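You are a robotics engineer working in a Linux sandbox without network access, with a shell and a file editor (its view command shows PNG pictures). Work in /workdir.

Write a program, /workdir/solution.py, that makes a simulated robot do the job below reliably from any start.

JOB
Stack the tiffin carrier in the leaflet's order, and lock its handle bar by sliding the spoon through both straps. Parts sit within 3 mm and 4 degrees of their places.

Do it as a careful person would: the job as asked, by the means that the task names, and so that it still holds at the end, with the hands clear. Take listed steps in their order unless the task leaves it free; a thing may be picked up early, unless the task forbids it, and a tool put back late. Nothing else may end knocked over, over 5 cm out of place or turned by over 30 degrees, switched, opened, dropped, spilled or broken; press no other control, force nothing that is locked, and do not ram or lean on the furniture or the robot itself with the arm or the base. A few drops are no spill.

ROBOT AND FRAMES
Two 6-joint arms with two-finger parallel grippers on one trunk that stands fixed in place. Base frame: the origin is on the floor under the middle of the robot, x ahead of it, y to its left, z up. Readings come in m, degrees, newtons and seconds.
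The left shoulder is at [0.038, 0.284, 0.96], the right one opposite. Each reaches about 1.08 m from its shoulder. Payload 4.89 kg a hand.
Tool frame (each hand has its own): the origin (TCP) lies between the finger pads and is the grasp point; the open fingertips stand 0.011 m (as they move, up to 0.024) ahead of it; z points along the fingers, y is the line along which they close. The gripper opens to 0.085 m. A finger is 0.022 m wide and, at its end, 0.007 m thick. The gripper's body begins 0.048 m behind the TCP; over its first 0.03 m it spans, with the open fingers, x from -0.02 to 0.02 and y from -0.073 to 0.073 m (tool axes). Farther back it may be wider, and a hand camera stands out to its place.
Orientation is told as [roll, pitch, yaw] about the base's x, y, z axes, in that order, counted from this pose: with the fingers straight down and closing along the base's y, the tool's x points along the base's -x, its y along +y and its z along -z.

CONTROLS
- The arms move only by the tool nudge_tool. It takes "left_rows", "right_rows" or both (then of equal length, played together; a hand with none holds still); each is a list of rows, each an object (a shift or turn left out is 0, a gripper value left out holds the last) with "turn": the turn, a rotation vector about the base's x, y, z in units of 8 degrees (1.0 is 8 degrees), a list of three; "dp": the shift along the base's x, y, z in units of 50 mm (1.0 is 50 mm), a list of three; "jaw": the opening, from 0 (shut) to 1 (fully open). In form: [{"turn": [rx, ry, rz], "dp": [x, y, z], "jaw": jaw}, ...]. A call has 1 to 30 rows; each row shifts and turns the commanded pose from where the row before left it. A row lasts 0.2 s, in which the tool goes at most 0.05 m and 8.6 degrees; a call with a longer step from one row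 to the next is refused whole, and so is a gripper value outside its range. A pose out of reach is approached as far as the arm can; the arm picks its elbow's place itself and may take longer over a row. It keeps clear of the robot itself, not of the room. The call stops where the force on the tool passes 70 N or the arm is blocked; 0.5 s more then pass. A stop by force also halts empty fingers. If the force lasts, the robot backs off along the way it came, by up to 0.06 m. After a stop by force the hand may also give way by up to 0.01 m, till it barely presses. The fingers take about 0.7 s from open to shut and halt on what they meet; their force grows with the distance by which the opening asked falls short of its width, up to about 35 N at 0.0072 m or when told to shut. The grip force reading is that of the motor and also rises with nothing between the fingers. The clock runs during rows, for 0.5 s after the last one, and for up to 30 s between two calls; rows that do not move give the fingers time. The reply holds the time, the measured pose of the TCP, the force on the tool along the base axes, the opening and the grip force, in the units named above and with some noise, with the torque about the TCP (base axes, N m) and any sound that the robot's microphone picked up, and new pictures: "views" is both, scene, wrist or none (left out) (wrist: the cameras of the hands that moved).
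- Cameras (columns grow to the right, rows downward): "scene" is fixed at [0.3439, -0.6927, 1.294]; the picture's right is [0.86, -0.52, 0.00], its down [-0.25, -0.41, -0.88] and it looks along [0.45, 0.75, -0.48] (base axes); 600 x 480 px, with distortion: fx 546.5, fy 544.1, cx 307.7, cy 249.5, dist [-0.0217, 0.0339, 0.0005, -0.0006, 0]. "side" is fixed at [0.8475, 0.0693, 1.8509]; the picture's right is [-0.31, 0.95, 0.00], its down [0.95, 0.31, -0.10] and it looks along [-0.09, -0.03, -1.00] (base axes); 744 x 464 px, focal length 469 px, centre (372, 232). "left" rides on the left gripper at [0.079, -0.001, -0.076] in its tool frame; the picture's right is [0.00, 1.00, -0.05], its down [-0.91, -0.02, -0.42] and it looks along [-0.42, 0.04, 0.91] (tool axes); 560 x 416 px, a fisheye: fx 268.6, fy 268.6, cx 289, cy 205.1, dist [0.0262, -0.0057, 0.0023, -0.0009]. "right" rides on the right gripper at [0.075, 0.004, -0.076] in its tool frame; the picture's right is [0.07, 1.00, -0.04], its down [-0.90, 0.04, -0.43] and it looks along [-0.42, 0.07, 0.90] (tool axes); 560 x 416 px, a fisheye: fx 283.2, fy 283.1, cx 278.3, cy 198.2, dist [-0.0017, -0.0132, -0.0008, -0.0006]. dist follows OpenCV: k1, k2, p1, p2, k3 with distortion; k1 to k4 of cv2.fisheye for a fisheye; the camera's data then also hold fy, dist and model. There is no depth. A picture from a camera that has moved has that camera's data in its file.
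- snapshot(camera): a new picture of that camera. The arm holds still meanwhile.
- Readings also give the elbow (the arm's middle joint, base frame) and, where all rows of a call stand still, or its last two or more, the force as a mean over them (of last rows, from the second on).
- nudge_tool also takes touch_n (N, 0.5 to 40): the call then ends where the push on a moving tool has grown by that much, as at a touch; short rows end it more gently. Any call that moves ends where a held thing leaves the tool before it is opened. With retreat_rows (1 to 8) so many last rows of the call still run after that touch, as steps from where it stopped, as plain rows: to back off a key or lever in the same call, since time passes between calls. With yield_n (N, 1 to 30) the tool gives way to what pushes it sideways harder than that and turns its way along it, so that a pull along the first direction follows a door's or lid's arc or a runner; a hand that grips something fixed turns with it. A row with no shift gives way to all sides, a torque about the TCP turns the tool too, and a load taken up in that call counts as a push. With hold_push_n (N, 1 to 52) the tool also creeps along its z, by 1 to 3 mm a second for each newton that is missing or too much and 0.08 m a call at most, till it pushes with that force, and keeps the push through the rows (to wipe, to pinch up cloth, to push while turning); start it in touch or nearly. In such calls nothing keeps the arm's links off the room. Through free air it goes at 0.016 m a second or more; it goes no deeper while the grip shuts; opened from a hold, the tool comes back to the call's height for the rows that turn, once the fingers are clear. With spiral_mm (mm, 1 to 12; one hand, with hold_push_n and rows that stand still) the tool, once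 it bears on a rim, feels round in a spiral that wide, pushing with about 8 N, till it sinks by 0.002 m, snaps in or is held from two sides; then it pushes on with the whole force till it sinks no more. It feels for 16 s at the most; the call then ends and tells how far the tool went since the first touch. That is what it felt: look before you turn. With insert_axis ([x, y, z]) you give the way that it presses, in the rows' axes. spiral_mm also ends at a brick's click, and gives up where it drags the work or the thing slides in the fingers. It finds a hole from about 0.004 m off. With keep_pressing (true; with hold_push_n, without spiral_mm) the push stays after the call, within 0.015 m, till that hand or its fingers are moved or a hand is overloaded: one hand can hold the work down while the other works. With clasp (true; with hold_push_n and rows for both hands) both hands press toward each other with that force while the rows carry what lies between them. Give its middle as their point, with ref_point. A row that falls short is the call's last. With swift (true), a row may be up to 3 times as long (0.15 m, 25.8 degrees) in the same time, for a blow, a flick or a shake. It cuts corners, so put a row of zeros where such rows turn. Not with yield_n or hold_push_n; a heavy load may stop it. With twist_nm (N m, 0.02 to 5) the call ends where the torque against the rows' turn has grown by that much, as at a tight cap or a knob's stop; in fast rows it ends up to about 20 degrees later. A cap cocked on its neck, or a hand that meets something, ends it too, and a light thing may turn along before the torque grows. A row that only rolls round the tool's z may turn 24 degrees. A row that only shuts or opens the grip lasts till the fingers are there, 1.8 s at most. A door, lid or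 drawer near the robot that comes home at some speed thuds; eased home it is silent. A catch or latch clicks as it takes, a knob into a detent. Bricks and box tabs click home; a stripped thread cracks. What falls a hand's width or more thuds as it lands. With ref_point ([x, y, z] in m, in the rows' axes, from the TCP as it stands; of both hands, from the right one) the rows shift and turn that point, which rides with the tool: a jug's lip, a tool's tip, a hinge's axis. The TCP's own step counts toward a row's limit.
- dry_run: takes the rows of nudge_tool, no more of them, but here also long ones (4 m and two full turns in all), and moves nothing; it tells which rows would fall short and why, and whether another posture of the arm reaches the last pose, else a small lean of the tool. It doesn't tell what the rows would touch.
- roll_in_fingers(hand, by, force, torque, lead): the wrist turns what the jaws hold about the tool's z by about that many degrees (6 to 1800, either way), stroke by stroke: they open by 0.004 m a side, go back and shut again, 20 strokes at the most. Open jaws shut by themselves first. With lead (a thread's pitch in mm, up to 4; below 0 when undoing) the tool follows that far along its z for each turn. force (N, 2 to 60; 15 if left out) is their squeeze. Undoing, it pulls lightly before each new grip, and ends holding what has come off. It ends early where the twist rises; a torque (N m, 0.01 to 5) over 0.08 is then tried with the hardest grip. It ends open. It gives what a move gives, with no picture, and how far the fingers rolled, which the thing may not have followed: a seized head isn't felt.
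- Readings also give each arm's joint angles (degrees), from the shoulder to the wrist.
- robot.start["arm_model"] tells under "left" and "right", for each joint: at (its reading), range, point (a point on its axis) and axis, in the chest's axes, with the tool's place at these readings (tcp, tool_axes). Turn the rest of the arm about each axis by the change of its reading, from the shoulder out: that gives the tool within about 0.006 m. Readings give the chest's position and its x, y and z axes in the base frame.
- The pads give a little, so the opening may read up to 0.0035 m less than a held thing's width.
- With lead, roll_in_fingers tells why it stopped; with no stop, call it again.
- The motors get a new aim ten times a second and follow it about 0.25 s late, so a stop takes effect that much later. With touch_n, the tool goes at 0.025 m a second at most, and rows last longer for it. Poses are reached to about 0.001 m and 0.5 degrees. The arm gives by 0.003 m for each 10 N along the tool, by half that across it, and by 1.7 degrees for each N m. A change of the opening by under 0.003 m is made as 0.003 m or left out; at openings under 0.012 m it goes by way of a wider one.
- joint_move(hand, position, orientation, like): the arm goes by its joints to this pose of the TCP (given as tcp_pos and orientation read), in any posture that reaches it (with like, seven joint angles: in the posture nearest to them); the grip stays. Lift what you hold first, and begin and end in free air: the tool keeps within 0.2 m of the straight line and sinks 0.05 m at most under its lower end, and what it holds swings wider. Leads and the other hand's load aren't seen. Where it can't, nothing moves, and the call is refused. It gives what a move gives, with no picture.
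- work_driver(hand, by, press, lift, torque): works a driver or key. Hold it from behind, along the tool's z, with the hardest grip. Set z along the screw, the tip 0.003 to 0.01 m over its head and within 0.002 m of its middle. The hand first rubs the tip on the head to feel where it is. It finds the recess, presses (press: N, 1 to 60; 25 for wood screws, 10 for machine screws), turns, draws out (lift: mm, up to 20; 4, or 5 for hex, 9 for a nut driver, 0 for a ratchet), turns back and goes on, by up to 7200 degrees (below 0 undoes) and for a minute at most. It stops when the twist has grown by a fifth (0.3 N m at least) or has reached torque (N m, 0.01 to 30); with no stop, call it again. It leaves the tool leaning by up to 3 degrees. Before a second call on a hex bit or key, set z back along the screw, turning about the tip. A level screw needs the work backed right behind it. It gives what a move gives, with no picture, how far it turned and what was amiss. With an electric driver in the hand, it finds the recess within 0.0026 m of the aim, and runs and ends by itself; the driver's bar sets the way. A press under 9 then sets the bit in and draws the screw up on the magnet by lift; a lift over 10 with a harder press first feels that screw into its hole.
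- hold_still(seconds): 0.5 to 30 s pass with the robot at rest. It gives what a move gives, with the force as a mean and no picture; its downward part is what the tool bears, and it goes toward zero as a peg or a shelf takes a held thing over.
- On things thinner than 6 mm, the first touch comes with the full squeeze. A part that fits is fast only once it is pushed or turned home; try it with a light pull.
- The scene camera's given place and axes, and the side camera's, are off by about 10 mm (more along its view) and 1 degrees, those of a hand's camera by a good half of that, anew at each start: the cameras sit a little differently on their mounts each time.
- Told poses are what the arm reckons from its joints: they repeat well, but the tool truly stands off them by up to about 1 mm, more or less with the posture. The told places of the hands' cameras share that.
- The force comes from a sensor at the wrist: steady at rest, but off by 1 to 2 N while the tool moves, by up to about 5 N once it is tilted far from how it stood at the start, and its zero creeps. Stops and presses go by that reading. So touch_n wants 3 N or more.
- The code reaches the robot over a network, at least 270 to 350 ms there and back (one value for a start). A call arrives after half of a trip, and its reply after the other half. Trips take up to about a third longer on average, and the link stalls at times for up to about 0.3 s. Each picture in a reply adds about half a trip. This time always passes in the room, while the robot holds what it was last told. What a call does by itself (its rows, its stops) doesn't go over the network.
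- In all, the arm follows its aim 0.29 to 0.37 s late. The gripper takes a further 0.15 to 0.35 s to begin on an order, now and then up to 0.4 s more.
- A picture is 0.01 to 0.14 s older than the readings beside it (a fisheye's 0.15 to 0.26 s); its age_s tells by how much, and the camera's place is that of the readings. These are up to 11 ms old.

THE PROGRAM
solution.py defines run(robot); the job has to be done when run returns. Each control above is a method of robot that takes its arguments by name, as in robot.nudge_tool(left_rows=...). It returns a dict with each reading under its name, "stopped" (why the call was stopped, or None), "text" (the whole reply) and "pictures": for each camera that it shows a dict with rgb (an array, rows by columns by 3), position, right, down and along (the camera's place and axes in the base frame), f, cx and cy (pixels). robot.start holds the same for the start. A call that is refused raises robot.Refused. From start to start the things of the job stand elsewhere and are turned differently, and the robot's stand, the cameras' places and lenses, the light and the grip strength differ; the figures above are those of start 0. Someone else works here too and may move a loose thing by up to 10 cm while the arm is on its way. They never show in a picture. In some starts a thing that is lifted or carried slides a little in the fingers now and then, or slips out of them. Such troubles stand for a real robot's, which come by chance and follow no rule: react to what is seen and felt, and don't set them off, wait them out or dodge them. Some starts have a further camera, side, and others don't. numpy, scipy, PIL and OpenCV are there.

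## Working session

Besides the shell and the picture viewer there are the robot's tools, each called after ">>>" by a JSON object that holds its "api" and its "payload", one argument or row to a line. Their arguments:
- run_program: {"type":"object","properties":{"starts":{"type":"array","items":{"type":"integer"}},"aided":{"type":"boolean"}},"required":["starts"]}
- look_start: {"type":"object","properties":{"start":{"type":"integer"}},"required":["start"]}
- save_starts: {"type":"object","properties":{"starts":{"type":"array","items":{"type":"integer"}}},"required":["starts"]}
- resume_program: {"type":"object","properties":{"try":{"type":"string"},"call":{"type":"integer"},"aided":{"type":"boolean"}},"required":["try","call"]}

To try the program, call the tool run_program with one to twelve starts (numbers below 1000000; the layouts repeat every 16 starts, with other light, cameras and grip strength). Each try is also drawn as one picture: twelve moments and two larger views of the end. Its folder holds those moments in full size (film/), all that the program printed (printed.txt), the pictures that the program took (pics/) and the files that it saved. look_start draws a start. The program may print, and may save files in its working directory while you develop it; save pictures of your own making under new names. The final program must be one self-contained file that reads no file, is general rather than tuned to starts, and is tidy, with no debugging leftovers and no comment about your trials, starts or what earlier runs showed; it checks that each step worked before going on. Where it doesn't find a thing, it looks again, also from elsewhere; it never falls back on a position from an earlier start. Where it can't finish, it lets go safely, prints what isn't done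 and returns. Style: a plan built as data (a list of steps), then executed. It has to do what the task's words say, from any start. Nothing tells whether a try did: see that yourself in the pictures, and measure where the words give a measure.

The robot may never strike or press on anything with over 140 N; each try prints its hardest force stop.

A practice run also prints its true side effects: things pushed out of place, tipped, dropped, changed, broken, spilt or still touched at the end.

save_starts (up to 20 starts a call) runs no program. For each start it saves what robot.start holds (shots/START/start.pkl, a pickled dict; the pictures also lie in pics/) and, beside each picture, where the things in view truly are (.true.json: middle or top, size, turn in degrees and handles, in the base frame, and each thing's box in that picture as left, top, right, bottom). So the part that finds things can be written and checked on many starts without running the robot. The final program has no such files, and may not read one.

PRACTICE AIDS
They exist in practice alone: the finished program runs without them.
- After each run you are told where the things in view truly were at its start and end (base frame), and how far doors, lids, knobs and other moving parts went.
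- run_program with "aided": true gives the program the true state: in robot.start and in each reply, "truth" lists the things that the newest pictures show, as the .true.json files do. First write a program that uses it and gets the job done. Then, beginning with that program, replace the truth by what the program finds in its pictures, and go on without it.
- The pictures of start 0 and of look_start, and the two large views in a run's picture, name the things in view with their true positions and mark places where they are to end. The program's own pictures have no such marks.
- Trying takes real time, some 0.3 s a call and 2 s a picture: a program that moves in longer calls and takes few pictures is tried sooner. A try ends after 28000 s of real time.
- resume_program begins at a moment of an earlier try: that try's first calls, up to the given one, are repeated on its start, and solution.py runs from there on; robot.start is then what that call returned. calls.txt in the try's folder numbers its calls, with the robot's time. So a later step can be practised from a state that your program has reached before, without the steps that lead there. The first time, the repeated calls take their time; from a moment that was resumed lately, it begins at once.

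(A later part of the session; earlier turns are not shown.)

```bash
cd /workdir && cat src/a_geom.py src/d_arm.py src/e_parts.py src/i_planner.py
```

```text
import itertools

import cv2
import numpy as np
from scipy import fft, ndimage, optimize
from scipy.sparse import csgraph
from scipy.spatial.distance import cdist
from scipy.spatial.transform import Rotation

HANDS = ("left", "right")
UP = np.array([0.0, 0.0, 1.0])
FINGERS_DOWN = np.diag([-1.0, 1.0, -1.0])
FULL_GAP = 0.085


# ---------------------------------------------------------------- geometry

def turn(vector):
    """Rotation matrix of a rotation vector in radians."""
    return cv2.Rodrigues(np.asarray(vector, float).reshape(3, 1))[0]


def turn_vector(matrix):
    return Rotation.from_matrix(matrix).as_rotvec()


def about_z(degrees):
    return turn(UP * np.radians(degrees))


def heading(degrees):
    """Level unit vector."""
    return about_z(degrees)[:, 0]


def bearing(vector):
    return float(np.degrees(np.arctan2(vector[1], vector[0])))


def wrap(degrees, period=360.0):
    return (degrees + period / 2) % period - period / 2


def length(vector):
    return float(np.linalg.norm(vector))


def flat(vector):
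    return np.array([vector[0], vector[1], 0.0])


class Pose:
    """A place and a set of axes. a * b is b, given in a's frame, seen from outside."""

    def __init__(self, p=(0.0, 0.0, 0.0), R=None):
        self.p = np.array(p, float)
        self.R = np.eye(3) if R is None else np.array(R, float)

    def __mul__(self, other):
        return Pose(self.p + self.R @ other.p, self.R @ other.R)

    def __call__(self, points):
        return np.asarray(points, float) @ self.R.T + self.p

    def inverse(self):
        return Pose(-self.R.T @ self.p, self.R.T)

    def shifted(self, vector):
        return Pose(self.p + vector, self.R)

    def raised(self, by):
        return self.shifted(UP * by)

    def at_height(self, z):
        return Pose([self.p[0], self.p[1], z], self.R)

    def nudged(self, change):
        """Shifted by change[:3] and turned on the spot by change[3:]."""
        return Pose(self.p + change[:3], turn(change[3:6]) @ self.R)

    def towards(self, other, share):
        return self.nudged(share * self.change_to(other))

    def change_to(self, other):
        return np.concatenate([other.p - self.p, turn_vector(other.R @ self.R.T)])

    def angle_to(self, other):
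        return float(np.degrees(length(self.change_to(other)[3:])))

    @property
    def yaw(self):
        return bearing(self.R[:, 0])

    @property
    def tilt(self):
        return float(np.degrees(np.arccos(np.clip(self.R[2, 2], -1, 1))))


def tool_axes(yaw, lean=0.0):
    """Fingers down, the camera looking toward yaw; lean swings the fingers that way too."""
    return about_z(yaw) @ turn([0, -np.radians(lean), 0]) @ FINGERS_DOWN


def tip_reach(gap):
    """How far the fingertips stand ahead of the TCP at this opening."""
    link = 0.05715
    return 0.0247 - link + np.sqrt(link ** 2 - (gap / 2 - 0.006) ** 2)


def box_points(xs, ys, zs):
    return np.array(list(itertools.product(xs, ys, zs)), float)


class Solid:
    """A box, or an upright cylinder, about the origin of a pose."""

    def __init__(self, pose, half, cylinder=False):
        self.pose, self.half, self.cylinder = pose, np.asarray(half, float), cylinder

    def distance(self, points):
        local = np.abs((points - self.pose.p) @ self.pose.R)
        if self.cylinder:
            over = np.stack([np.hypot(local[..., 0], local[..., 1]), local[..., 2]], -1) - self.half[1:]
        else:
            over = local - self.half
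        return np.linalg.norm(np.maximum(over, 0), axis=-1) + np.minimum(over.max(-1), 0)

    def skin(self):
        """Points that outline the solid."""
        if self.cylinder:
            return self.pose([heading(a) * self.half + UP * self.half * z for a in range(0, 360, 15) for z in (-1, 1)])
        return self.pose(box_points(*(np.linspace(-half, half, 2 + int(half / 0.01)) for half in self.half)))

    def hides(self, eye, points):
        """Whether the lines of sight pass through the solid, more than just by its skin."""
        half = self.half - np.minimum(0.0007, self.half / 3)
        start, way = (eye - self.pose.p) @ self.pose.R, (points - eye) @ self.pose.R + 1e-12
        ends = np.sort([(-half - start) / way, (half - start) / way], axis=0)
        enter, leave = ends[0].max(1), ends[1].min(1)
        if self.cylinder:
            square = (way[:, :2] ** 2).sum(1)
            middle = -(way[:, :2] @ start[:2]) / square
            span = np.sqrt(np.maximum(middle ** 2 + (half[0] ** 2 - start[:2] @ start[:2]) / square, 0))
            enter, leave = np.maximum(enter, middle - span), np.minimum(leave, middle + span)
        return np.maximum(enter, 0) < np.minimum(leave, 1)


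def clusters(points, reach, least=3):
    """Index lists of points that lie together, the largest group first."""
    near = np.linalg.norm(points[:, None] - points[None], axis=2) < reach
    groups = []
    while near.sum(1).max(initial=0) >= least:
        groups.append(np.flatnonzero(near[near.sum(1).argmax()]))
        near[groups[-1]], near[:, groups[-1]] = False, False
    return groups


# ---------------------------------------------------------------- arms

class Trouble(Exception):
    """A step did not work."""


def gripper_balls(gap):
    """Balls (x, y, z, radius) that fill the gripper and its camera, in the tool frame."""
    half, tip = gap / 2, tip_reach(gap)
    balls = [(0, 0, z, 0.042) for z in (-0.088, -0.115, -0.145, -0.175)]
    balls += [(0.088, 0, -0.094, 0.028), (0.058, 0, -0.112, 0.02), (-0.04, 0, -0.11, 0.021), (-0.04, 0, -0.135, 0.021)]
    for side, x in itertools.product((-1, 1), (-1, 1)):
        balls += [(x * 0.006, side * (half + 0.004), tip - back, 0.006) for back in (0.005, 0.014)]
        balls += [(x * 0.005, side * (half + 0.007), tip - 0.027, 0.009)]
        balls += [(x * 0.006, side * (half + 0.017), tip - 0.048, 0.015)]
        balls += [(x * 0.005, side * (0.032 + half / 2), z, 0.019) for z in (-0.045, -0.068)]
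    return np.array(balls)


class Arm:
    """One arm with its gripper and camera. Paths are lists of (x, y, z, swing x, swing y, yaw).

    load is the part in the hand, hold its pose in the tool frame and grip the way it was taken.
    """

    UPPER, LOWER, SIDEWAYS, WRIST, HAND = 0.425, 0.392, 0.134, 0.1, 0.242
    STRETCH, ROLL = 0.805, np.radians(170)

    def __init__(self, robot, hand):
        self.robot, self.hand = robot, hand
        self.side = 1 if hand == "left" else -1
        self.reading = robot.start
        self.base = np.add(robot.start["chest position"], robot.start["arm_model"][hand]["point"][0])
        self.aim, self.rest = self.pose, Pose([0.48, 0.36 * self.side, 1.08], tool_axes(0))
        self.load = self.hold = self.grip = None
        self.camera = Camera(self.picture(), self.pose)

    @property
    def pose(self):
        angles = Rotation.from_euler("xyz", self.reading[self.hand + "_orientation"], degrees=True)
        return Pose(self.reading[self.hand + "_tcp_pos"], angles.as_matrix() @ FINGERS_DOWN)

    @property
    def gap(self):
        return self.reading[self.hand + "_finger_gap"]

    def picture(self):
        return self.robot.snapshot(camera=self.hand)["pictures"][self.hand]

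    def look(self):
        return View(self.picture(), self.camera, self.gap)

    def station(self, pose):
        """A pose as a path's point, its yaw counted so that the wrist never passes its stop."""
        axis = np.cross(-UP, pose.R[:, 2])
        swing = axis / max(length(axis), 1e-9) * np.arctan2(length(axis), -pose.R[2, 2])
        ahead = bearing(pose.p - self.base) + 9 * self.side
        yaw = ahead + wrap(bearing(-turn(-swing) @ pose.R[:, 0]) - ahead)
        return np.array([*pose.p, *swing[:2], np.radians(yaw)])

    @staticmethod
    def trace(path, step, degrees):
        """Places and axes of the tool along a path, its start included."""
        stations = [path[0]]
        for a, b in zip(path, path[1:]):
            angle = np.degrees(length(b[3:5] - a[3:5]) + abs(b[5] - a[5]))
            count = int(np.ceil(max(length(b[:3] - a[:3]) / step, angle / degrees, 1)))
            stations += list(np.linspace(a, b, count + 1)[1:])
        stations = np.array(stations)
        axes = Rotation.from_rotvec(stations[:, 3:] * [1, 1, 0]) * Rotation.from_rotvec(stations[:, 3:] * UP)
        return stations[:, :3], axes.as_matrix() @ FINGERS_DOWN

    def body(self, places, axes, carried):
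        """For each tool pose: balls along the arm and what it carries, their radii, and the reach to spare."""
        knuckle = places - self.HAND * axes[:, :, 2]
        out = knuckle - self.base
        lead = np.arcsin(np.clip(self.SIDEWAYS / np.hypot(out[:, 0], out[:, 1]), -1, 1))
        angle = np.arctan2(out[:, 1], out[:, 0]) + self.side * lead
        across = np.column_stack([-np.sin(angle), np.cos(angle), 0 * angle])
        stem = np.cross(axes[:, :, 2], across)
        slant = np.linalg.norm(stem, axis=1)
        stem /= slant[:, None] + 1e-9
        outer = self.side * across
        bend = knuckle - self.WRIST * stem
        wrist = bend + self.SIDEWAYS * outer
        span = np.linalg.norm(wrist - self.base, axis=1)[:, None]
        chord = (wrist - self.base) / span
        foot = (span ** 2 + self.UPPER ** 2 - self.LOWER ** 2) / (2 * span)
        elbow = self.base + foot * chord + np.sqrt(np.maximum(self.UPPER ** 2 - foot ** 2, 0)) * np.cross(chord, across)
        links = [(elbow, wrist, 12), (wrist + 0.02 * outer, bend, 5), (bend - 0.025 * stem, knuckle, 4),
                 (knuckle - 0.025 * axes[:, :, 2], knuckle + 0.045 * axes[:, :, 2], 3)]
        centres = [np.linspace(a, b, count, axis=1) for a, b, count in links]
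        centres = np.concatenate(centres + [carried[:, :3] @ axes.transpose(0, 2, 1) + places[:, None]], 1)
        radii = np.concatenate([np.full(centres.shape[1] - len(carried), 0.046), carried[:, 3]])
        free = (-(stem * axes[:, :, 0]).sum(1) > np.cos(self.ROLL)) & (slant > 0.4)
        return centres, radii, np.where(free, self.STRETCH - span[:, 0], -1.0)

    def play(self, rows, **options):
        self.reading = self.robot.nudge_tool(**{self.hand + "_rows": rows}, **options)
        stopped = self.reading["stopped"]
        if self.load:
            self.load.pose = self.pose * self.hold
            if "left the tool" in (stopped or "") or self.gap < self.grip.width / 2:
                part, self.load, self.aim = self.load, None, self.pose
                raise Trouble(f"the {part.label} slipped out of the fingers")
        return stopped

    def follow(self, path, step=0.04, degrees=8.0, gap=None, touch=None):
        """Moves along a path that starts at the aim. Returns whether a touch of that many newtons ended it."""
        poses = [Pose(p, R) for p, R in zip(*self.trace(path, step, degrees))]
        changes = [a.change_to(b) for a, b in zip(poses, poses[1:])]
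        rows = [{"dp": (c[:3] / 0.05).tolist(), "turn": (np.degrees(c[3:]) / 8).tolist()} for c in changes]
        if gap is not None:
            rows[0]["jaw"] = float(np.clip(gap / FULL_GAP, 0, 1))
        rows.append({"dp": [0.0, 0.0, 0.0]})
        options = {} if touch is None else {"touch_n": touch}
        stopped = None
        while rows and not stopped:
            stopped, rows = self.play(rows[:30], **options), rows[30:]
        short = length(self.pose.p - poses[-1].p) > 0.006 or self.pose.angle_to(poses[-1]) > 3
        self.aim = self.pose if stopped or short else poses[-1].towards(self.pose, 0.5)
        if stopped and touch:
            return True
        if short:
            raise Trouble(f"the {self.hand} arm stopped short")
        return False

    def through(self, *poses):
        return [self.station(pose) for pose in poses]

    def move(self, *goals, **manner):
        """Moves in straight lines."""
        return self.follow(self.through(self.aim, *goals), **manner)

    def settle(self, goal):
        """Moves a short way, and on until the readings agree with the goal."""
        for _ in range(3):
            self.move(goal, step=0.01, degrees=3)
            if length(self.pose.p - goal.p) < 0.0005:
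                break

    def lower(self, goal, beyond, force=3.0, creep=0.004):
        """Feels its way down, creeping near the goal. Returns how far above it that ends.

        The sensor errs in motion, so an early touch counts only when it comes again.
        """
        for _ in range(2):
            rises = np.arange(min(creep, self.aim.p[2] - goal.p[2]), -beyond, -0.001)
            self.move(*map(goal.raised, [*rises, -beyond]), step=0.005, touch=force)
            height = self.pose.p[2] - goal.p[2]
            if height < 0.0025:
                break
        return height

    def open_to(self, gap):
        self.play([{"jaw": float(np.clip(gap / FULL_GAP, 0, 1))}])


# ---------------------------------------------------------------- the carrier's parts
# Sizes are nominal. The survey measures the scale that they all share.

STRAP_X, STRAP_HALF_WIDTH, STRAP_HALF_THICKNESS, STRAP_TOP = 0.0496, 0.0093, 0.0011, 0.1953
SLOT_Z = 0.1829
SPOON_END, SPOON_HOME, SPOON_PLAY = 0.0875, 0.015, 0.002


def block(x, y, low, high, middle=0.0):
    return Solid(Pose([middle, 0, (low + high) / 2]), [x, y, (high - low) / 2])


def drum(radius, low, high):
    return Solid(Pose([0, 0, (low + high) / 2]), [radius, radius, (high - low) / 2], cylinder=True)


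def strap_edges(eye):
    """The straps' contours as seen from a place in the frame's own axes."""
    edges = []
    for x in (-STRAP_X, STRAP_X):
        near = np.sign(eye[0] - x) * STRAP_HALF_THICKNESS
        for y in (-STRAP_HALF_WIDTH, STRAP_HALF_WIDTH):
            corner = x - near * np.sign(y * (eye[1] - y))
            edges.append(line([corner, y, 0.01], [corner, y, 0.19], 24))
        out, front = np.array([np.sign(x), 0, 0]), np.array([0, np.sign(eye[1]) or 1, 0])
        top, half = np.array([x, 0, STRAP_TOP]), out * STRAP_HALF_THICKNESS
        crest, shoulder = 0.0055 * front, STRAP_HALF_WIDTH * front - 0.0043 * UP
        edges += [line(top + half - crest, top + half + crest, 8, out), line(top - crest - half, top - crest + half, 4, -front)]
        edges += [line(top + side * half + crest, top + side * half + shoulder, 4, side * out) for side in (-1, 1)]
    return joined(edges)


def bar_edges(eye):
    """The edges across the handle bar that show from above one of its ends: the slot's and the grip's."""
    end = np.sign(eye[0])
    return joined([line([end * x, -0.008, z], [end * x, 0.008, z], 10)
                   for x, z in ((0.0524, 0.0028), (0.0467, 0.0028), (0.0337, 0.0237), (-0.0317, 0.0338))])


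def rectangle(x, y, z):
    return polygon([(x, -y), (x, y), (-x, y), (-x, -y), (x, -y)], z)


class Shape:
    """rim: the level edge by which a part is found. marks: further edges that tell it from others.

    period: the turn that leaves it unchanged, 0 if it is round. lifts: heights at which it may lie.
    """

    def __init__(self, name, rim, solids, marks=None, period=0, lifts=(0.0,)):
        self.name, self.rim, self.solids, self.marks, self.period, self.lifts = name, rim, solids, marks, period, lifts
        self.height = max(solid.pose.p[2] + solid.half[2] for solid in solids)
        self.rim_z = rim.points[:, 2].mean()
        self.radius = np.hypot(*rim.points[:, :2].T).max()


TIER = Shape("tier", circle(0.0455, 0.0439), [drum(0.0455, 0, 0.0439)])
DIVIDER = Shape("divider plate", circle(0.0466, 0.0106), [drum(0.0466, 0.008, 0.0106), drum(0.042, 0, 0.008)],
                marks=circle(0.038, 0.007))
LID = Shape("lid", circle(0.0464, 0.0096), [drum(0.0464, 0, 0.0096), drum(0.015, 0, 0.024)], marks=circle(0.015, 0.024))
FRAME = Shape("frame", circle(0.0509, 0.0029),
              [drum(0.0509, 0, 0.0029), *(block(STRAP_HALF_THICKNESS, STRAP_HALF_WIDTH, 0, STRAP_TOP, x)
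                                          for x in (-STRAP_X, STRAP_X))], period=180)
BAR = Shape("handle bar", rectangle(0.06, 0.0162, 0.0028),
            [block(0.06, 0.0162, 0, 0.0028), block(0.028, 0.0105, 0, 0.023), block(0.0335, 0.0115, 0.022, 0.0344)],
            marks=rectangle(0.0335, 0.0115, 0.031), period=180)
SPOON = Shape("spoon", polygon([(0.049, 0.0045), (-0.0805, 0.0045), (-SPOON_END, 0.0018), (-SPOON_END, -0.0018),
                                (-0.0805, -0.0045), (0.049, -0.0045)], 0.0015) + oval(0.0692, 0.0183, 0.0138, 0.0015)[3:-2],
              [block(0.069, 0.0045, -0.0015, 0.0015, -0.0185), block(0.013, 0.009, -0.005, 0.0, 0.069)],
              period=360, lifts=(0.024, 0.004))
NEEDED = {TIER: 4, DIVIDER: 3, LID: 1, FRAME: 1, BAR: 1, SPOON: 1}
ABOVE_LAST = {TIER: 0.0025, DIVIDER: 0.035, LID: 0.037, BAR: 0.024}
PLAY_IN_FINGERS = {**dict.fromkeys((TIER, DIVIDER, LID), (3, 1, 5, 2, 3, 0.2)),
                   BAR: (5, 0.25, 5, 0.5, 3, 0.05), SPOON: (1, 0, 4, 0, 3, 0)}
SEATING_FORCES = {TIER: (3, 7), DIVIDER: (3, 10), LID: (20, 45), BAR: (3, 5)}


class Grip:
    """A way to hold a part. tool: the tool's pose in the part's axes, made from the place of the fingertips.

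    The openings: ready to come and go, tight as asked for to hold, width as then read.
    feel: how far the fingers go on to find the ground under them. blind: the camera can't check this hold.
    """

    def __init__(self, lean, yaw, tips, ready, width, tight=0.0, feel=0.0, blind=False):
        axes = tool_axes(yaw, lean)
        corner = 0.011 * np.sin(np.radians(lean)) if feel else 0.0
        self.tool = Pose(tips - axes[:, 2] * tip_reach(width), axes).raised(corner)
        self.lean, self.ready, self.width, self.tight, self.feel, self.blind = lean, ready, width, tight, feel, blind
        self.stretch = tip_reach(ready) - tip_reach(width)


def grips(part, lean):
    """Tiers are pinched by the wall, plates held from inside, the frame by a strap's faces or edges."""
    def at(x, z):
        return np.array([x, 0, z]) * part.scale

    if part.shape is TIER:
        return [Grip(lean, yaw, at(0.0438, 0.031), 0.024, 0.0033) for yaw in (90, -90)]
    if part.shape is DIVIDER:
        inside = 0.078 * part.scale - 0.0097
        return [Grip(lean, 0, at(0, 0.0045), inside - 0.009, inside, tight=inside, feel=0.004)]
    if part.shape is LID:
        return [Grip(lean, 0, at(0, 0.014), 0.056, 0.0337 * part.scale)]
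    if part.shape is BAR:
        by_the_ends = [Grip(lean, 90, at(0, 0.022), FULL_GAP, 0.068 * part.scale)] if lean > 20 else []
        return [Grip(lean, 0, at(0, 0.022), 0.047, 0.0248 * part.scale)] + by_the_ends
    if part.shape is SPOON:
        return [Grip(lean, yaw, at(0.0405, -0.0015), 0.021, 0.0085, feel=0.0015, blind=yaw == 0) for yaw in (180, 0)]
    return ([Grip(lean, yaw, at(STRAP_X, 0.167), 0.026, 0.0026) for yaw in (90, -90)]
            + [Grip(lean, 180, at(STRAP_X, 0.167), 0.042, 0.018 * part.scale)])


# ---------------------------------------------------------------- finding ways

class Planner:
    """Chooses grips, paths and free places so that the arms and their loads touch nothing."""

    MARGIN = 0.015

    def __init__(self, arms, scene, leaflet):
        self.arms, self.scene, self.leaflet = arms, scene, leaflet.solid()
        self.low_things = Solid(Pose([0.95, 0, scene.table]), [0.5, 1.0, TIER.height * scene.scale])
        self.spoon_rest = scene.all(SPOON)[0].pose.p
        self.ground = cv2.convexHull(np.float32([part.pose.p[:2] for part in scene.parts]))
        self.random = np.random.default_rng(0)

    def inland(self, place):
        """How far a place lies inside the area where the parts were found, which is surely table."""
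        return cv2.pointPolygonTest(self.ground, (float(place[0]), float(place[1])), True)

    def gauge(self, arm, gap, load=None, hold=None, ignore=(), now=False):
        """A function that gives, along a path, the distances to all obstacles and last the reach to spare.

        now: for travel at this moment, with the other arm where it is and not where it rests.
        """
        balls = gripper_balls(gap)
        if load:
            skin = np.vstack([solid.skin() for solid in Part(load.shape, hold, load.scale).solids()])
            balls = np.vstack([balls, np.column_stack([skin, np.zeros(len(skin))])])
        solids = [solid for part in self.scene.parts if part is not load and part not in ignore for solid in part.solids()]
        solids += [self.leaflet, self.low_things] if now else [self.leaflet]
        other = self.arms[self.arms.index(arm) - 1]
        stand = other.aim if now else other.rest
        (neighbour,), sizes, _ = other.body(stand.p[None], stand.R[None], gripper_balls(other.gap))

        def distances(path):
            centres, radii, spare = arm.body(*arm.trace(path, 0.015, 6), balls)
            columns = [(solid.distance(centres) - radii).min(1) for solid in solids]
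            apart = (cdist(centres.reshape(-1, 3), neighbour) - sizes).min(1).reshape(len(spare), -1)
            return np.column_stack(columns + [(apart - radii).min(1) - 0.02, spare])

        return distances

    def route(self, arm, goal, gap):
        """A short path above the things on the table, low with a load. Near its ends it may be as tight as they are."""
        distances = self.gauge(arm, gap, arm.load, arm.hold, now=True)
        ends = np.array(arm.through(arm.aim, goal))
        at_ends = np.array([distances([end])[0] for end in ends]) - 0.0015
        wanted = np.append(np.full(at_ends.shape[1] - 1, self.MARGIN), 0.0)

        def free(*path):
            away = cdist(arm.trace(path, 0.015, 6)[0][:, :2], ends[:, :2])
            return (distances(path) >= np.minimum(wanted, (at_ends + 0.15 * away[..., None]).min(1))).all()

        def over_table(node):
            return not arm.load or self.inland(Pose(*(x[0] for x in arm.trace([node], 1, 1)))(arm.hold.p)) > -0.02

        if (not arm.load or np.ptp(ends[:, 2]) < 0.02) and free(*ends):
            return list(ends)
        above = [end + [0, 0, rise, 0, 0, 0] for end in ends for rise in (0.03, 0.06, 0.1, 0.15, 0.2)]
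        steps = [[*place, z, *ends[1, 3:]] for place in np.linspace(*ends[:, :2], 12) for z in ends[:, 2]]
        for count in (100, 400):
            share = np.clip(self.random.uniform(-0.5, 1.5, (count, 6)), 0, 1)
            spread = self.random.uniform([-0.15, -0.2, 0, 0, 0, 0], [0.08, 0.2, 0.2, 0, 0, 0], (count, 6))
            spread[::2, 2] = 0
            nodes = np.vstack([above, steps, ends[0] + share * (ends[1] - ends[0]) + spread])
            nodes = np.array([*ends, *(node for node in nodes if (count > 100 or over_table(node)) and free(node))])
            scaled = nodes * [1, 1, 1, 0.2, 0.2, 0.1]
            height = np.add.outer(nodes[:, 2], nodes[:, 2]) / 2 - nodes[:, 2].min()
            cost = cdist(scaled, scaled) * (1 + 30 * height * bool(arm.load)) + 0.05
            for _ in range(4 * count):
                onward = csgraph.dijkstra(cost, indices=1, return_predecessors=True)[1]
                path = [0]
                while path[-1] not in (1, -9999):
                    path.append(onward[path[-1]])
                if path[-1] != 1:
                    break
                blocked = [(a, b) for a, b in zip(path, path[1:]) if not free(nodes[a], nodes[b])]
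                if not blocked:
                    return list(nodes[np.repeat(path, 2)[1:-1]])
                for a, b in blocked:
                    cost[a, b] = cost[b, a] = 0
        raise Trouble(f"the {arm.hand} arm has no free way")

    @staticmethod
    def ease(arm, distances, poses):
        """A score for a run of tool poses: room, reach and a relaxed wrist. Below 0 it can't be done."""
        path = arm.through(*poses)
        least = distances(path).min(0)
        if least.min() < 0.0005:
            return -1.0
        twist = abs(np.degrees(path[-1][5]) - bearing(poses[-1].p - arm.base))
        return 1 + 10 * min(least[:-1].min(), 0.03) + 5 * min(least[-1], 0.02) - (twist / 360) ** 2

    def best_spin(self, arm, distances, shape, tool, way):
        """Of the turns that leave a shape unchanged, the one with which a tool follows its way best: (ease, turn)."""
        spins = [Pose(R=about_z(yaw)) for yaw in range(0, 360, shape.period or 15)]
        return max(((self.ease(arm, distances, [pose * spin * tool for pose in way]), spin) for spin in spins),
                   key=lambda option: option[0])

    def choose(self, part, ways, ignore=(), blind=False):
        """The arm, the grip and the turns for taking a part and for leading it along ways[arm], or None."""
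        options = []
        for lean in (0, 8, 16, 24, 34):
            for arm, grip in itertools.product(ways, (grip for grip in grips(part, lean) if blind or not grip.blind)):
                distances = self.gauge(arm, max(grip.ready, grip.width), ignore=[part, *ignore])
                rise = self.hover(part, grip).p[2] - (part.pose * grip.tool).p[2]
                take, taking = self.best_spin(arm, distances, part.shape, grip.tool, [part.pose.raised(rise), part.pose])
                if take > 0:
                    put, putting = self.best_spin(arm, distances, part.shape, grip.tool, ways[arm])
                    if put > 0:
                        options.append((take + put - 0.015 * lean + 0.3 * arm.side * part.pose.p[1],
                                        (arm, grip, taking, putting)))
        return max(options, key=lambda option: option[0], default=(0, None))[1]

    def hover(self, part, grip):
        """The tool's pose above a part, clear of it and of its neighbours."""
        tool = part.pose * grip.tool
        clear = max(part.pose.p[2] + part.shape.height * part.scale, self.scene.table + TIER.height * part.scale)
        return tool.at_height(clear + 0.022 + tip_reach(grip.ready))

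    def crowding(self, part, places, margin=0.014):
        """For each of the scene's parts and each place: would this part come too near to it there?"""
        rim = np.vstack([part.shape.rim.points[::4], np.zeros(3)]) * part.scale @ part.pose.R.T
        points = (places[:, None] + rim) * [1, 1, 0]
        return np.array([np.min([solid.distance(points + solid.pose.p * UP) for solid in other.solids()], axis=(0, 2))
                         < (margin if other is not part else -1) for other in self.scene.parts])

    def lane_is_free(self, part, place):
        return not self.crowding(part, np.linspace(part.pose.p, place, 16)[1:], 0.005).any()

    def places(self, arms, height):
        """Places on the table, away from the spoon's rest, over which these arms can stand upright at that height."""
        grid = box_points(np.arange(0.6, 1.0, 0.01), np.arange(-0.6, 0.6, 0.01), [self.scene.table])
        for arm in arms:
            axes = np.broadcast_to(tool_axes(-45 * arm.side), (len(grid), 3, 3))
            grid = grid[arm.body(grid + UP * height, axes, np.zeros((0, 4)))[2] > 0.012]
        return np.array([place for place in grid if self.inland(place) > 0 and length(place - self.spoon_rest) > 0.14])
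```

```bash
cd /workdir && cat src/g_scene.py src/h_leaflet.py dev/trace.py; cat dev/ed.py; cat dev/k.sh; cat dev/L
```

```text
# ---------------------------------------------------------------- what is known of the scene

WORK_AREA = ((0.83, 0.0), (0.3, 0.72))


class Part:
    def __init__(self, shape, pose, scale):
        self.shape, self.pose, self.scale = shape, pose, scale
        self.label = shape.name
        self.tint = np.zeros(2)

    def solids(self):
        return [Solid(self.pose * Pose(s.pose.p * self.scale, s.pose.R), s.half * self.scale, s.cylinder)
                for s in self.shape.solids]

    def edges(self, view):
        """The edges to look for in a view, in the part's own axes."""
        outline, eye = self.shape.rim, self.pose.inverse()(view.eye.p) / self.scale
        if self.shape is FRAME:
            outline += strap_edges(eye)
        if self.shape is BAR and abs(eye[1]) < 0.03 < abs(eye[0]):
            outline += bar_edges(eye)
        return outline.placed(Pose(), self.scale)

    def unlike(self, other):
        return length(self.pose.p - other.pose.p) + 3 * length(self.tint - other.tint)

    def shown(self, view, farthest=0.55, flattest=0.6):
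        """The share of the rim that a view shows, if it is near and steep enough."""
        way = view.eye.p - self.pose.p
        if length(way) > farthest or way[2] < flattest * length(way):
            return 0.0
        return view.shows(view.project(self.pose(self.shape.rim.points * self.scale))).mean()


def of_shape(parts, shape):
    return [part for part in parts if part.shape is shape]


def tint(log):
    """Hue and saturation of a colour, as a point in the unit disc."""
    point = np.array([log[0] - log[1], (log[0] + log[1]) / 2 - log[2]])
    return point / np.hypot(length(point), 0.45)


def sight_rings(view, z):
    """(pixel, rough place) of the round rims that stand out in one view."""
    chart = Chart((WORK_AREA[0][0], view.eye.p[1]), (WORK_AREA[1][0], 0.42), cell=0.002)
    radii = np.arange(0.042, 0.057, 0.0012)
    eye = view.eye.p
    rings = chart.peaks(chart.edges([view], z), [circle(radius, 0) for radius in radii], 0.88)
    return [(view.project(place + UP * z), eye + (place + UP * z - eye) * DIVIDER.radius / radii[k])
            for _, place, k in rings]


class Scene:
    """The table's height, the parts on it and the cameras' true mounts, as measured so far."""

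    def __init__(self, cameras):
        self.cameras = cameras
        self.table, self.scale = None, 1.0
        self.parts = []

    def calibrate_roughly(self, views, z=0.765):
        """Adjusts the mounts until all views agree on the rims' middles. Returns those rims as parts."""
        sights = [(view, pixel, view.eye.inverse()(place)) for view in views for pixel, place in sight_rings(view, z)]
        spread = np.array([0.006] * 3 + [0.015] * 3)

        def mounts(x):
            return {camera: camera.told_mount.nudged(x[6 * k:6 * k + 6] * spread) for k, camera in enumerate(self.cameras)}

        def misses(x):
            mount, places = mounts(x), middles + 0.02 * x[12:].reshape(-1, 3)
            return np.concatenate([x] + [sights[k][0].project(place, mount[sights[k][0].camera]) - sights[k][1]
                                         for place, group in zip(places, groups) for k in group])

        for reach in (0.06, 0.03):
            rough = np.array([view.eye(local) for view, _, local in sights]).reshape(-1, 3)
            groups = clusters(rough[:, :2], reach)
            if len(groups) < 5:
                raise Trouble("too few round parts are in view")
            middles = np.array([np.median(rough[group], axis=0) for group in groups])
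            x = optimize.least_squares(misses, np.zeros(12 + middles.size), loss="soft_l1", max_nfev=15).x
            for camera, mount in mounts(x).items():
                camera.mount = mount
        places = middles + 0.02 * x[12:].reshape(-1, 3)
        shapes = [TIER if place[2] > places[:, 2].max() - 0.017 else DIVIDER for place in places]
        feet = places - np.outer([shape.rim_z for shape in shapes], UP)
        self.table = float(np.median(feet[:, 2]))
        self.scale = float(np.median([length(place - sights[k][0].eye.p) / length(sights[k][2])
                                      for place, group in zip(places, groups) for k in group]))
        return [Part(shape, Pose(foot), self.scale) for shape, foot in zip(shapes, feet) if abs(foot[2] - self.table) < 0.004]

    def calibrate(self, views, parts):
        """Adjusts the mounts, the table's height, the scale and the round parts' places to the rims' edges."""
        pairs = [(view, self.cameras.index(view.camera), k) for view in views
                 for k, part in enumerate(parts) if part.shown(view) > 0.6]
        sizes = [(2, 6), (2, 2), (2, 3), (2,), (len(parts), 2)]
        spread = ([0.005] * 3 + [0.012] * 3) * 2 + [0.4] * 4 + [0.0007] * 6 + [0.01, 0.03] + [0.005] * 2 * len(parts)

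        def unpack(x):
            return [piece.reshape(size) for piece, size in zip(np.split(x, np.cumsum([np.prod(s) for s in sizes])), sizes)]

        def scene(x):
            changes, swells, offsets, (rise, growth), shifts = unpack(x)
            mounts = [camera.mount.nudged(change) for camera, change in zip(self.cameras, changes)]
            feet = [np.append(part.pose.p[:2] + shift, self.table + rise) for part, shift in zip(parts, shifts)]
            return [(view, parts[k].shape.rim.placed(Pose(feet[k] + offsets[c]), self.scale + growth), mounts[c],
                     swells[c, int(parts[k].shape is TIER)] + view.camera.swell[int(parts[k].shape is TIER)])
                    for view, c, k in pairs]

        fit = Fit(scene, spread, reach=4)
        if fit.support < 0.5:
            raise Trouble("the cameras' pictures do not agree")
        changes, swells, _, (rise, growth), shifts = unpack(fit.x)
        for camera, change, swell in zip(self.cameras, changes, swells):
            camera.mount, camera.swell = camera.mount.nudged(change), camera.swell + swell
        self.table, self.scale = self.table + rise, self.scale + growth
        for part, shift in zip(parts, shifts):
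            part.pose, part.scale = Pose([*(part.pose.p[:2] + shift), self.table], part.pose.R), self.scale
        return fit

    def hidden(self, eye, points):
        return np.any([np.zeros(len(points), bool)] + [solid.hides(eye, points) for part in self.parts
                                                       for solid in part.solids()], axis=0)

    def likeness(self, part, views):
        """What speaks for or against a part, apart from its rim. Also notes its colour or its straps' turn."""
        views = [view for view in views if part.shown(view) > 0.4]

        def marked(marks):
            return agreement(views, [marks.placed(part.pose, part.scale)] * len(views))

        def straps(yaw):
            part.pose = Pose(part.pose.p, about_z(yaw))
            return agreement(views, [part.edges(view).placed(part.pose) for view in views])

        if not views:
            return -1.0
        if part.shape is FRAME:
            return straps(max(range(0, 180, 2), key=straps)) - 0.5
        if part.shape is TIER:
            food = part.pose(np.vstack([circle(radius, 0.027).points for radius in (0.006, 0.013, 0.02)]))
            colours = [sample(view.log, view.project(food)[None])[0, view.shows(view.project(food))] for view in views]
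            part.tint = tint(np.median(np.vstack(colours + [np.zeros(3)]), axis=0))
            return 0.05
        rival = {LID: DIVIDER, DIVIDER: LID}.get(part.shape)
        if rival:
            return 0.5 * (marked(part.shape.marks) - marked(rival.marks)) - 0.25
        return 0.0 if part.shape.marks is None else marked(part.shape.marks) - 0.4

    def candidates(self, shape, views, lifts=None):
        """(score, part) wherever the views seem to show this shape on the table, or at these heights above it."""
        chart = Chart(*WORK_AREA, sided=shape is not TIER)
        yaws = np.arange(0, shape.period, 3) if shape in (BAR, SPOON) else [0]
        rim = shape.rim.placed(Pose(), self.scale).widened(0.0008)
        rims = [rim.placed(Pose(R=about_z(yaw))) for yaw in yaws]
        found = []
        for lift in lifts or shape.lifts:
            edges = chart.edges(views, self.table + lift + shape.rim_z * self.scale)
            for score, place, k in chart.peaks(edges, rims, 0.45)[:NEEDED[shape] + 8]:
                part = Part(shape, Pose(place + UP * (self.table + lift), about_z(yaws[k])), self.scale)
                found.append((score + self.likeness(part, views), part))
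        return sorted([item for item in found if item[0] > 0.66], key=lambda item: -item[0])

    def take_stock(self, views, kept=()):
        """Finds all parts anew, but for those that are kept. Parts known before get their new poses."""
        found = list(kept)
        pool = [item for shape in NEEDED for item in self.candidates(shape, views)]
        for _, part in sorted(pool, key=lambda item: -item[0]):
            free = all(length(flat(part.pose.p - other.pose.p)) > 0.05 for other in found)
            if free and len(of_shape(found, part.shape)) < NEEDED[part.shape]:
                found.append(part)
        missing = [shape.name for shape in NEEDED if len(of_shape(found, shape)) < NEEDED[shape]]
        if missing:
            raise Trouble("not found: " + ", ".join(missing))
        self.parts = self.parts or found
        for shape in NEEDED:
            old, new = (of_shape([part for part in parts if part not in kept], shape) for parts in (self.parts, found))
            for part, again in zip(old, min(itertools.permutations(new), key=lambda row: sum(map(Part.unlike, old, row)))):
                part.pose = again.pose

    def all(self, shape):
        return of_shape(self.parts, shape)

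    def match(self, parts, views, spread, pivot=None, tries=10):
        """Fits one common motion of the parts to the views. Returns it, and how well the edges then fit.

        spread: how far off they may be, in mm along and in degrees about the pivot's axes.
        """
        pivot = pivot or Pose(parts[0].pose(UP * parts[0].shape.rim_z))
        spread = np.append(np.divide(spread[:3], 1000), np.radians(spread[3:]))
        outlines = [(view, part.edges(view).placed(part.pose), view.camera.swell[int(part.shape is TIER)])
                    for view in views for part in parts]
        outlines = [(view, outline[~self.hidden(view.eye.p, outline.points)], swell) for view, outline, swell in outlines]
        outlines = [item for item in outlines if len(item[1].points)]
        if not outlines:
            return Pose(), 0.0

        def motion(x):
            return pivot * Pose().nudged(x) * pivot.inverse()

        def scene(x):
            moved = motion(x)
            return [(view, outline.placed(moved), None, swell) for view, outline, swell in outlines]

        starts = np.random.default_rng(0).normal(size=(tries, 6)) * spread * np.linspace(0, 1.5, tries)[:, None]
        fits = [Fit(scene, spread, 5.0, start) for start in starts]
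        seen = max(20, *(fit.seen for fit in fits))
        fit = max(fits, key=lambda fit: fit.found / seen - 0.01 * np.sum((fit.x / np.maximum(spread, 1e-9)) ** 2))
        return motion(fit.x), fit.support


# ---------------------------------------------------------------- the leaflet

class Leaflet:
    """The leaning sheet behind the parts. Its own axes: x along the lower edge, y up the sheet."""

    HALF_WIDTH, HEIGHT, SLOPE = 0.2105, 0.302, 60.4
    FOOD_IN_PANELS = ((-0.081, 0.2135), (0.080, 0.223), (-0.162, 0.144), (0.0, 0.1505))

    def __init__(self, views, table):
        chart = Chart((1.05, 0.0), (0.25, 0.6), cell=0.003)
        z = table + 0.004
        edge = polygon([(-self.HALF_WIDTH, 0), (self.HALF_WIDTH, 0)], 0)
        beyond = joined([polygon([(x + 0.04, 0), (x, 0)], 0) for x in (-self.HALF_WIDTH - 0.04, self.HALF_WIDTH)])
        tries = list(itertools.product(np.arange(-130, -50, 1.5), np.arange(0.9, 1.11, 0.03)))
        found = chart.peaks(chart.edges(views, z), [(edge + beyond).placed(Pose(R=about_z(yaw)), scale)
                                                    for yaw, scale in tries], 0.4, apart=0.15)
        fits = [self.fitted(views, Pose(place + UP * z, about_z(tries[k][0])), tries[k][1]) for _, place, k in found[:3]]
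        support, self.pose, self.scale = max(fits, key=lambda fit: fit[0], default=(0, None, None))
        if support < 0.5:
            raise Trouble("the leaflet is not in view")

    def fitted(self, views, stand, scale):
        """Finds the sheet's side edges, then fits its whole border."""
        def sheet(x):
            return stand * Pose([x[0], x[1], 0], about_z(x[2]) @ turn([np.radians(self.SLOPE + x[3]), 0, 0]))

        def paper_ends(x, side):
            strip = np.linspace([x, 0.01, 0], [x, 0.1, 0], 20) + side * np.array([[[-0.002, 0, 0]], [[0.002, 0, 0]]])
            pixels = [(view, view.project(sheet(np.zeros(4))(strip))) for view in views]
            return sum(-np.diff(sample(view.log, uv)[..., 2], axis=0)[0] @ view.shows(uv).all(0) for view, uv in pixels)

        left, right = (max(side * self.HALF_WIDTH * scale + np.arange(-0.05, 0.05, 0.002), key=lambda x: paper_ends(x, side))
                       for side in (-1, 1))
        stand, scale = stand * Pose([(left + right) / 2, 0, 0]), (right - left) / 2 / self.HALF_WIDTH
        border = rectangle(self.HALF_WIDTH, self.HEIGHT / 2, 0)[::3].placed(Pose([0, self.HEIGHT / 2, 0])).unsided()
        fit = Fit(lambda x: [(view, border.placed(sheet(x), scale + x[4]), None, 0) for view in views],
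                  [0.002, 0.003, 1.0, 2.0, 0.01], reach=5)
        return fit.support, sheet(fit.x), scale + fit.x[4]

    def solid(self):
        return Solid(self.pose * Pose([0, self.HEIGHT / 2 * self.scale, -0.03]),
                     [self.HALF_WIDTH * self.scale, self.HEIGHT / 2 * self.scale, 0.03])

    def order(self, views, scene):
        """The tiers from the lowest up, by the colour of the food in the panels that add one."""
        drawn = []
        for x, y in self.FOOD_IN_PANELS:
            food = box_points(np.linspace(-0.006, 0.006, 5), (-0.001, 0.001), [0]) + [x, y, 0]
            points = self.pose(np.array([food, food + [0.027, -0.008, 0]]) * self.scale)
            colours = [np.median(sample(view.log, view.project(points)), axis=1) for view in views
                       if view.shows(view.project(points)).all() and length(view.eye.p - points[0, 0]) < 0.65
                       and not scene.hidden(view.eye.p, points.reshape(-1, 3)).any()]
            if not colours:
                raise Trouble("a panel of the leaflet is not in view")
            drawn.append(np.median([tint(food - paper) for food, paper in colours], axis=0))

        def mismatch(tiers):
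            return sum(length(tier.tint - colour) for tier, colour in zip(tiers, drawn))

        best, second = sorted(itertools.permutations(scene.all(TIER)), key=mismatch)[:2]
        if mismatch(second) - mismatch(best) < 0.25:
            raise Trouble("the leaflet's colours are unclear")
        return list(best)


# ================= development tracing (never part of the final file)
import pickle, sys, time, traceback
_run = run
def run(robot):
    F = open('log.txt', 'w'); D = dict(pics=[], fits=[], start=dict(robot.start)); now = [0]
    def say(*a): print('%5.0f' % now[0], *a, file=F, flush=True)
    def mm(v, k=1000): return '[' + ' '.join('%.1f' % (x * k) for x in v) + ']'
    def caller(n=2): return sys._getframe(n).f_code.co_name
    def true_of(part, truth):
        k = part.shape.name.split()[-1]
        c = part.pose(UP * (part.shape.height * part.scale / 2 if part.shape is not SPOON else -0.002))
        ts = [t for t in truth or [] if t['name'].split()[-1] == k]
        if not ts: return 'no truth'
        t = min(ts, key=lambda t: length(c - t['centre']))
        return 'err %s yaw %.1f tilt %.1f/%s' % (mm(c - t['centre']), wrap(part.pose.yaw - t['yaw'], part.shape.period) if part.shape.period else 0, part.pose.tilt, t['tilt'])
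    def look(self):
        r = self.robot.snapshot(camera=self.hand); p = r['pictures'][self.hand]
        v = View(p, self.camera, self.gap); v.truth = r.get('truth'); v.n = len(D['pics'])
        D['pics'].append((caller(), self.hand, self.gap, dict(p, rgb=cv2.imencode('.png', p['rgb'])[1]), v.truth))
        return v
    Arm.look = look
    _match = Scene.match
    def match(self, parts, views, spread, pivot=None, **k):
        m, s = _match(self, parts, views, spread, pivot, **k)
        p = parts[0]; q = Part(p.shape, m * p.pose, p.scale)
        D['fits'].append(dict(who=caller(), parts=[self.parts.index(p) if p in self.parts else -1 for p in parts], views=[v.n for v in views], tools=[(v.tool.p, v.tool.R) for v in views], spread=spread, pivot=pivot and (pivot.p, pivot.R), k=k,
                              state=[(p.shape.name, p.pose.p, p.pose.R) for p in self.parts], motion=(m.p, m.R), support=s))
        D['cal'] = dict(table=self.table, scale=self.scale, cams=[(c.mount.p, c.mount.R, c.swell) for c in self.cameras])
        say('  fit%d' % (len(D['fits']) - 1), caller(), p.shape.name.split()[-1], [v.n for v in views], 'sup %.2f' % s, 'moved', mm(q.pose.p - p.pose.p), mm(turn_vector(m.R), 57.3), true_of(q, sum([v.truth or [] for v in views], [])))
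        return m, s
    Scene.match = match
    _play = Arm.play
    def play(self, rows, **o):
        try: return _play(self, rows, **o)
        finally:
            r = self.reading; now[0] = r['time']
            extra = [l for l in r['text'].split('\n') if 'sound' in l or 'heard' in l]
            if extra or r['stopped'] and 'as much as was asked' not in r['stopped']: say('  STOP', self.hand, r['stopped'], extra, r[self.hand + '_wrist_force'])
    Arm.play = play
    def traced(cls, name, after):
        f = getattr(cls, name)
        def g(self, *a, **k):
            if after is None: say(name, *[getattr(x, 'name', None) or getattr(x, 'label', None) or getattr(x, 'hand', None) or ('lean%d' % x.lean if isinstance(x, Grip) else '') for x in a])
            try: r = f(self, *a, **k)
            except Trouble as e:
                if after is None: say('  TROUBLE', name, e)
                raise
            if after and after(self, r, *a): say('  ' + name, after(self, r, *a))
            return r
        setattr(cls, name, g); return f, g
    traced(Arm, 'settle', lambda s, r, g, *a: length(s.pose.p - g.p) > 0.0005 and mm(s.pose.p - g.p))
    traced(Arm, 'lower', lambda s, r, g, *a: '%s %s F %s' % (bool(s.reading['stopped']), mm(s.pose.p - g.p), s.reading[s.hand + '_wrist_force']))
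    traced(Arm, 'move', lambda s, r, *a: D.setdefault('moves', []).append((caller(3), s.hand, now[0], a[-1].p, s.pose.p)) or r and caller(3) != 'lower' and 'TOUCH ' + mm(s.pose.p - a[-1].p))
    traced(Arm, 'open_to', lambda s, r, g: g == 0 and '%.1f' % (s.gap * 1000))
    traced(Job, 'is_seated', lambda s, r, p, *a: '%s %s' % (r, mm(p.pose.p - s.seat(p).p)))
    traced(Job, 'measure_spoon', lambda s, r: '%.1f' % (r * 1000))
    traced(Job, 'watch', lambda s, r, h: '%s F %s spoon %s' % (r[1], s.other(h).reading[s.other(h).hand + '_wrist_force'], true_of(s.spoon, r[0].truth)))
    for n in ('take', 'relocate', 'let_go', 'overview'): traced(Hands, n, None)
    swap = dict(traced(Job, n, None) for n in {s[1].__name__ for s in PLAN} | {'recover'})
    PLAN[:] = [(s[0], swap[s[1]], *s[2:]) for s in PLAN]
    try: _run(robot)
    except Exception: traceback.print_exc(file=F); print(traceback.format_exc()[-300:])
    finally:
        D['end'] = robot.snapshot(camera='scene').get('truth'); say('cpu %.0f' % time.process_time())
        pickle.dump(D, open('trace.pkl', 'wb')); F.close()
def sub(f,a,b):
    f='/workdir/'+(f if '/' in f else __import__('glob').glob('/workdir/src/'+f+'_*')[0][9:])
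    s=open(f).read(); assert s.count(a)==1,(f,a,s.count(a)); open(f,'w').write(s.replace(a,b))
def cut(f,a,b,new):
    f=__import__('glob').glob('/workdir/src/'+f+'_*')[0]
    s=open(f).read(); assert s.count(a)==1,(f,a,s.count(a)); i=s.index(a); j=s.index(b,i+1) if b else len(s); open(f,'w').write(s[:i]+new+s[j:])
cd /workdir/dev; export OMP_NUM_THREADS=1 OPENBLAS_NUM_THREADS=1; (timeout 570 python kin.py 'range(0,8)' $1 > /tmp/k1 2>&1 &  timeout 570 python kin.py 'range(8,16)' $1 > /tmp/k2 2>&1; wait); cut -c1-250 /tmp/k1 /tmp/k2
#!/bin/bash
# L run t0 t1
awk -v a=$2 -v b=$3 '$1>=a && $1<=b' /workdir/runs/$1/log.txt | sed -E 's/yaw 0.0 //; s/\[-?0.0 -?0.0 -?0.0\] //g; s/tilt 0.0\/0$//; s/ +/ /g; s/check_//; s/moved //; s/ F \[.*//' | grep -v -E "TROUBLE (take|relocate)" | cut -c1-170
```

```bash
cd /workdir && cp -r src src_022b && cat src/*.py dev/trace.py > solution.py && python -c "import ast;ast.parse(open('solution.py').read())"
```

```text
(no output)
```

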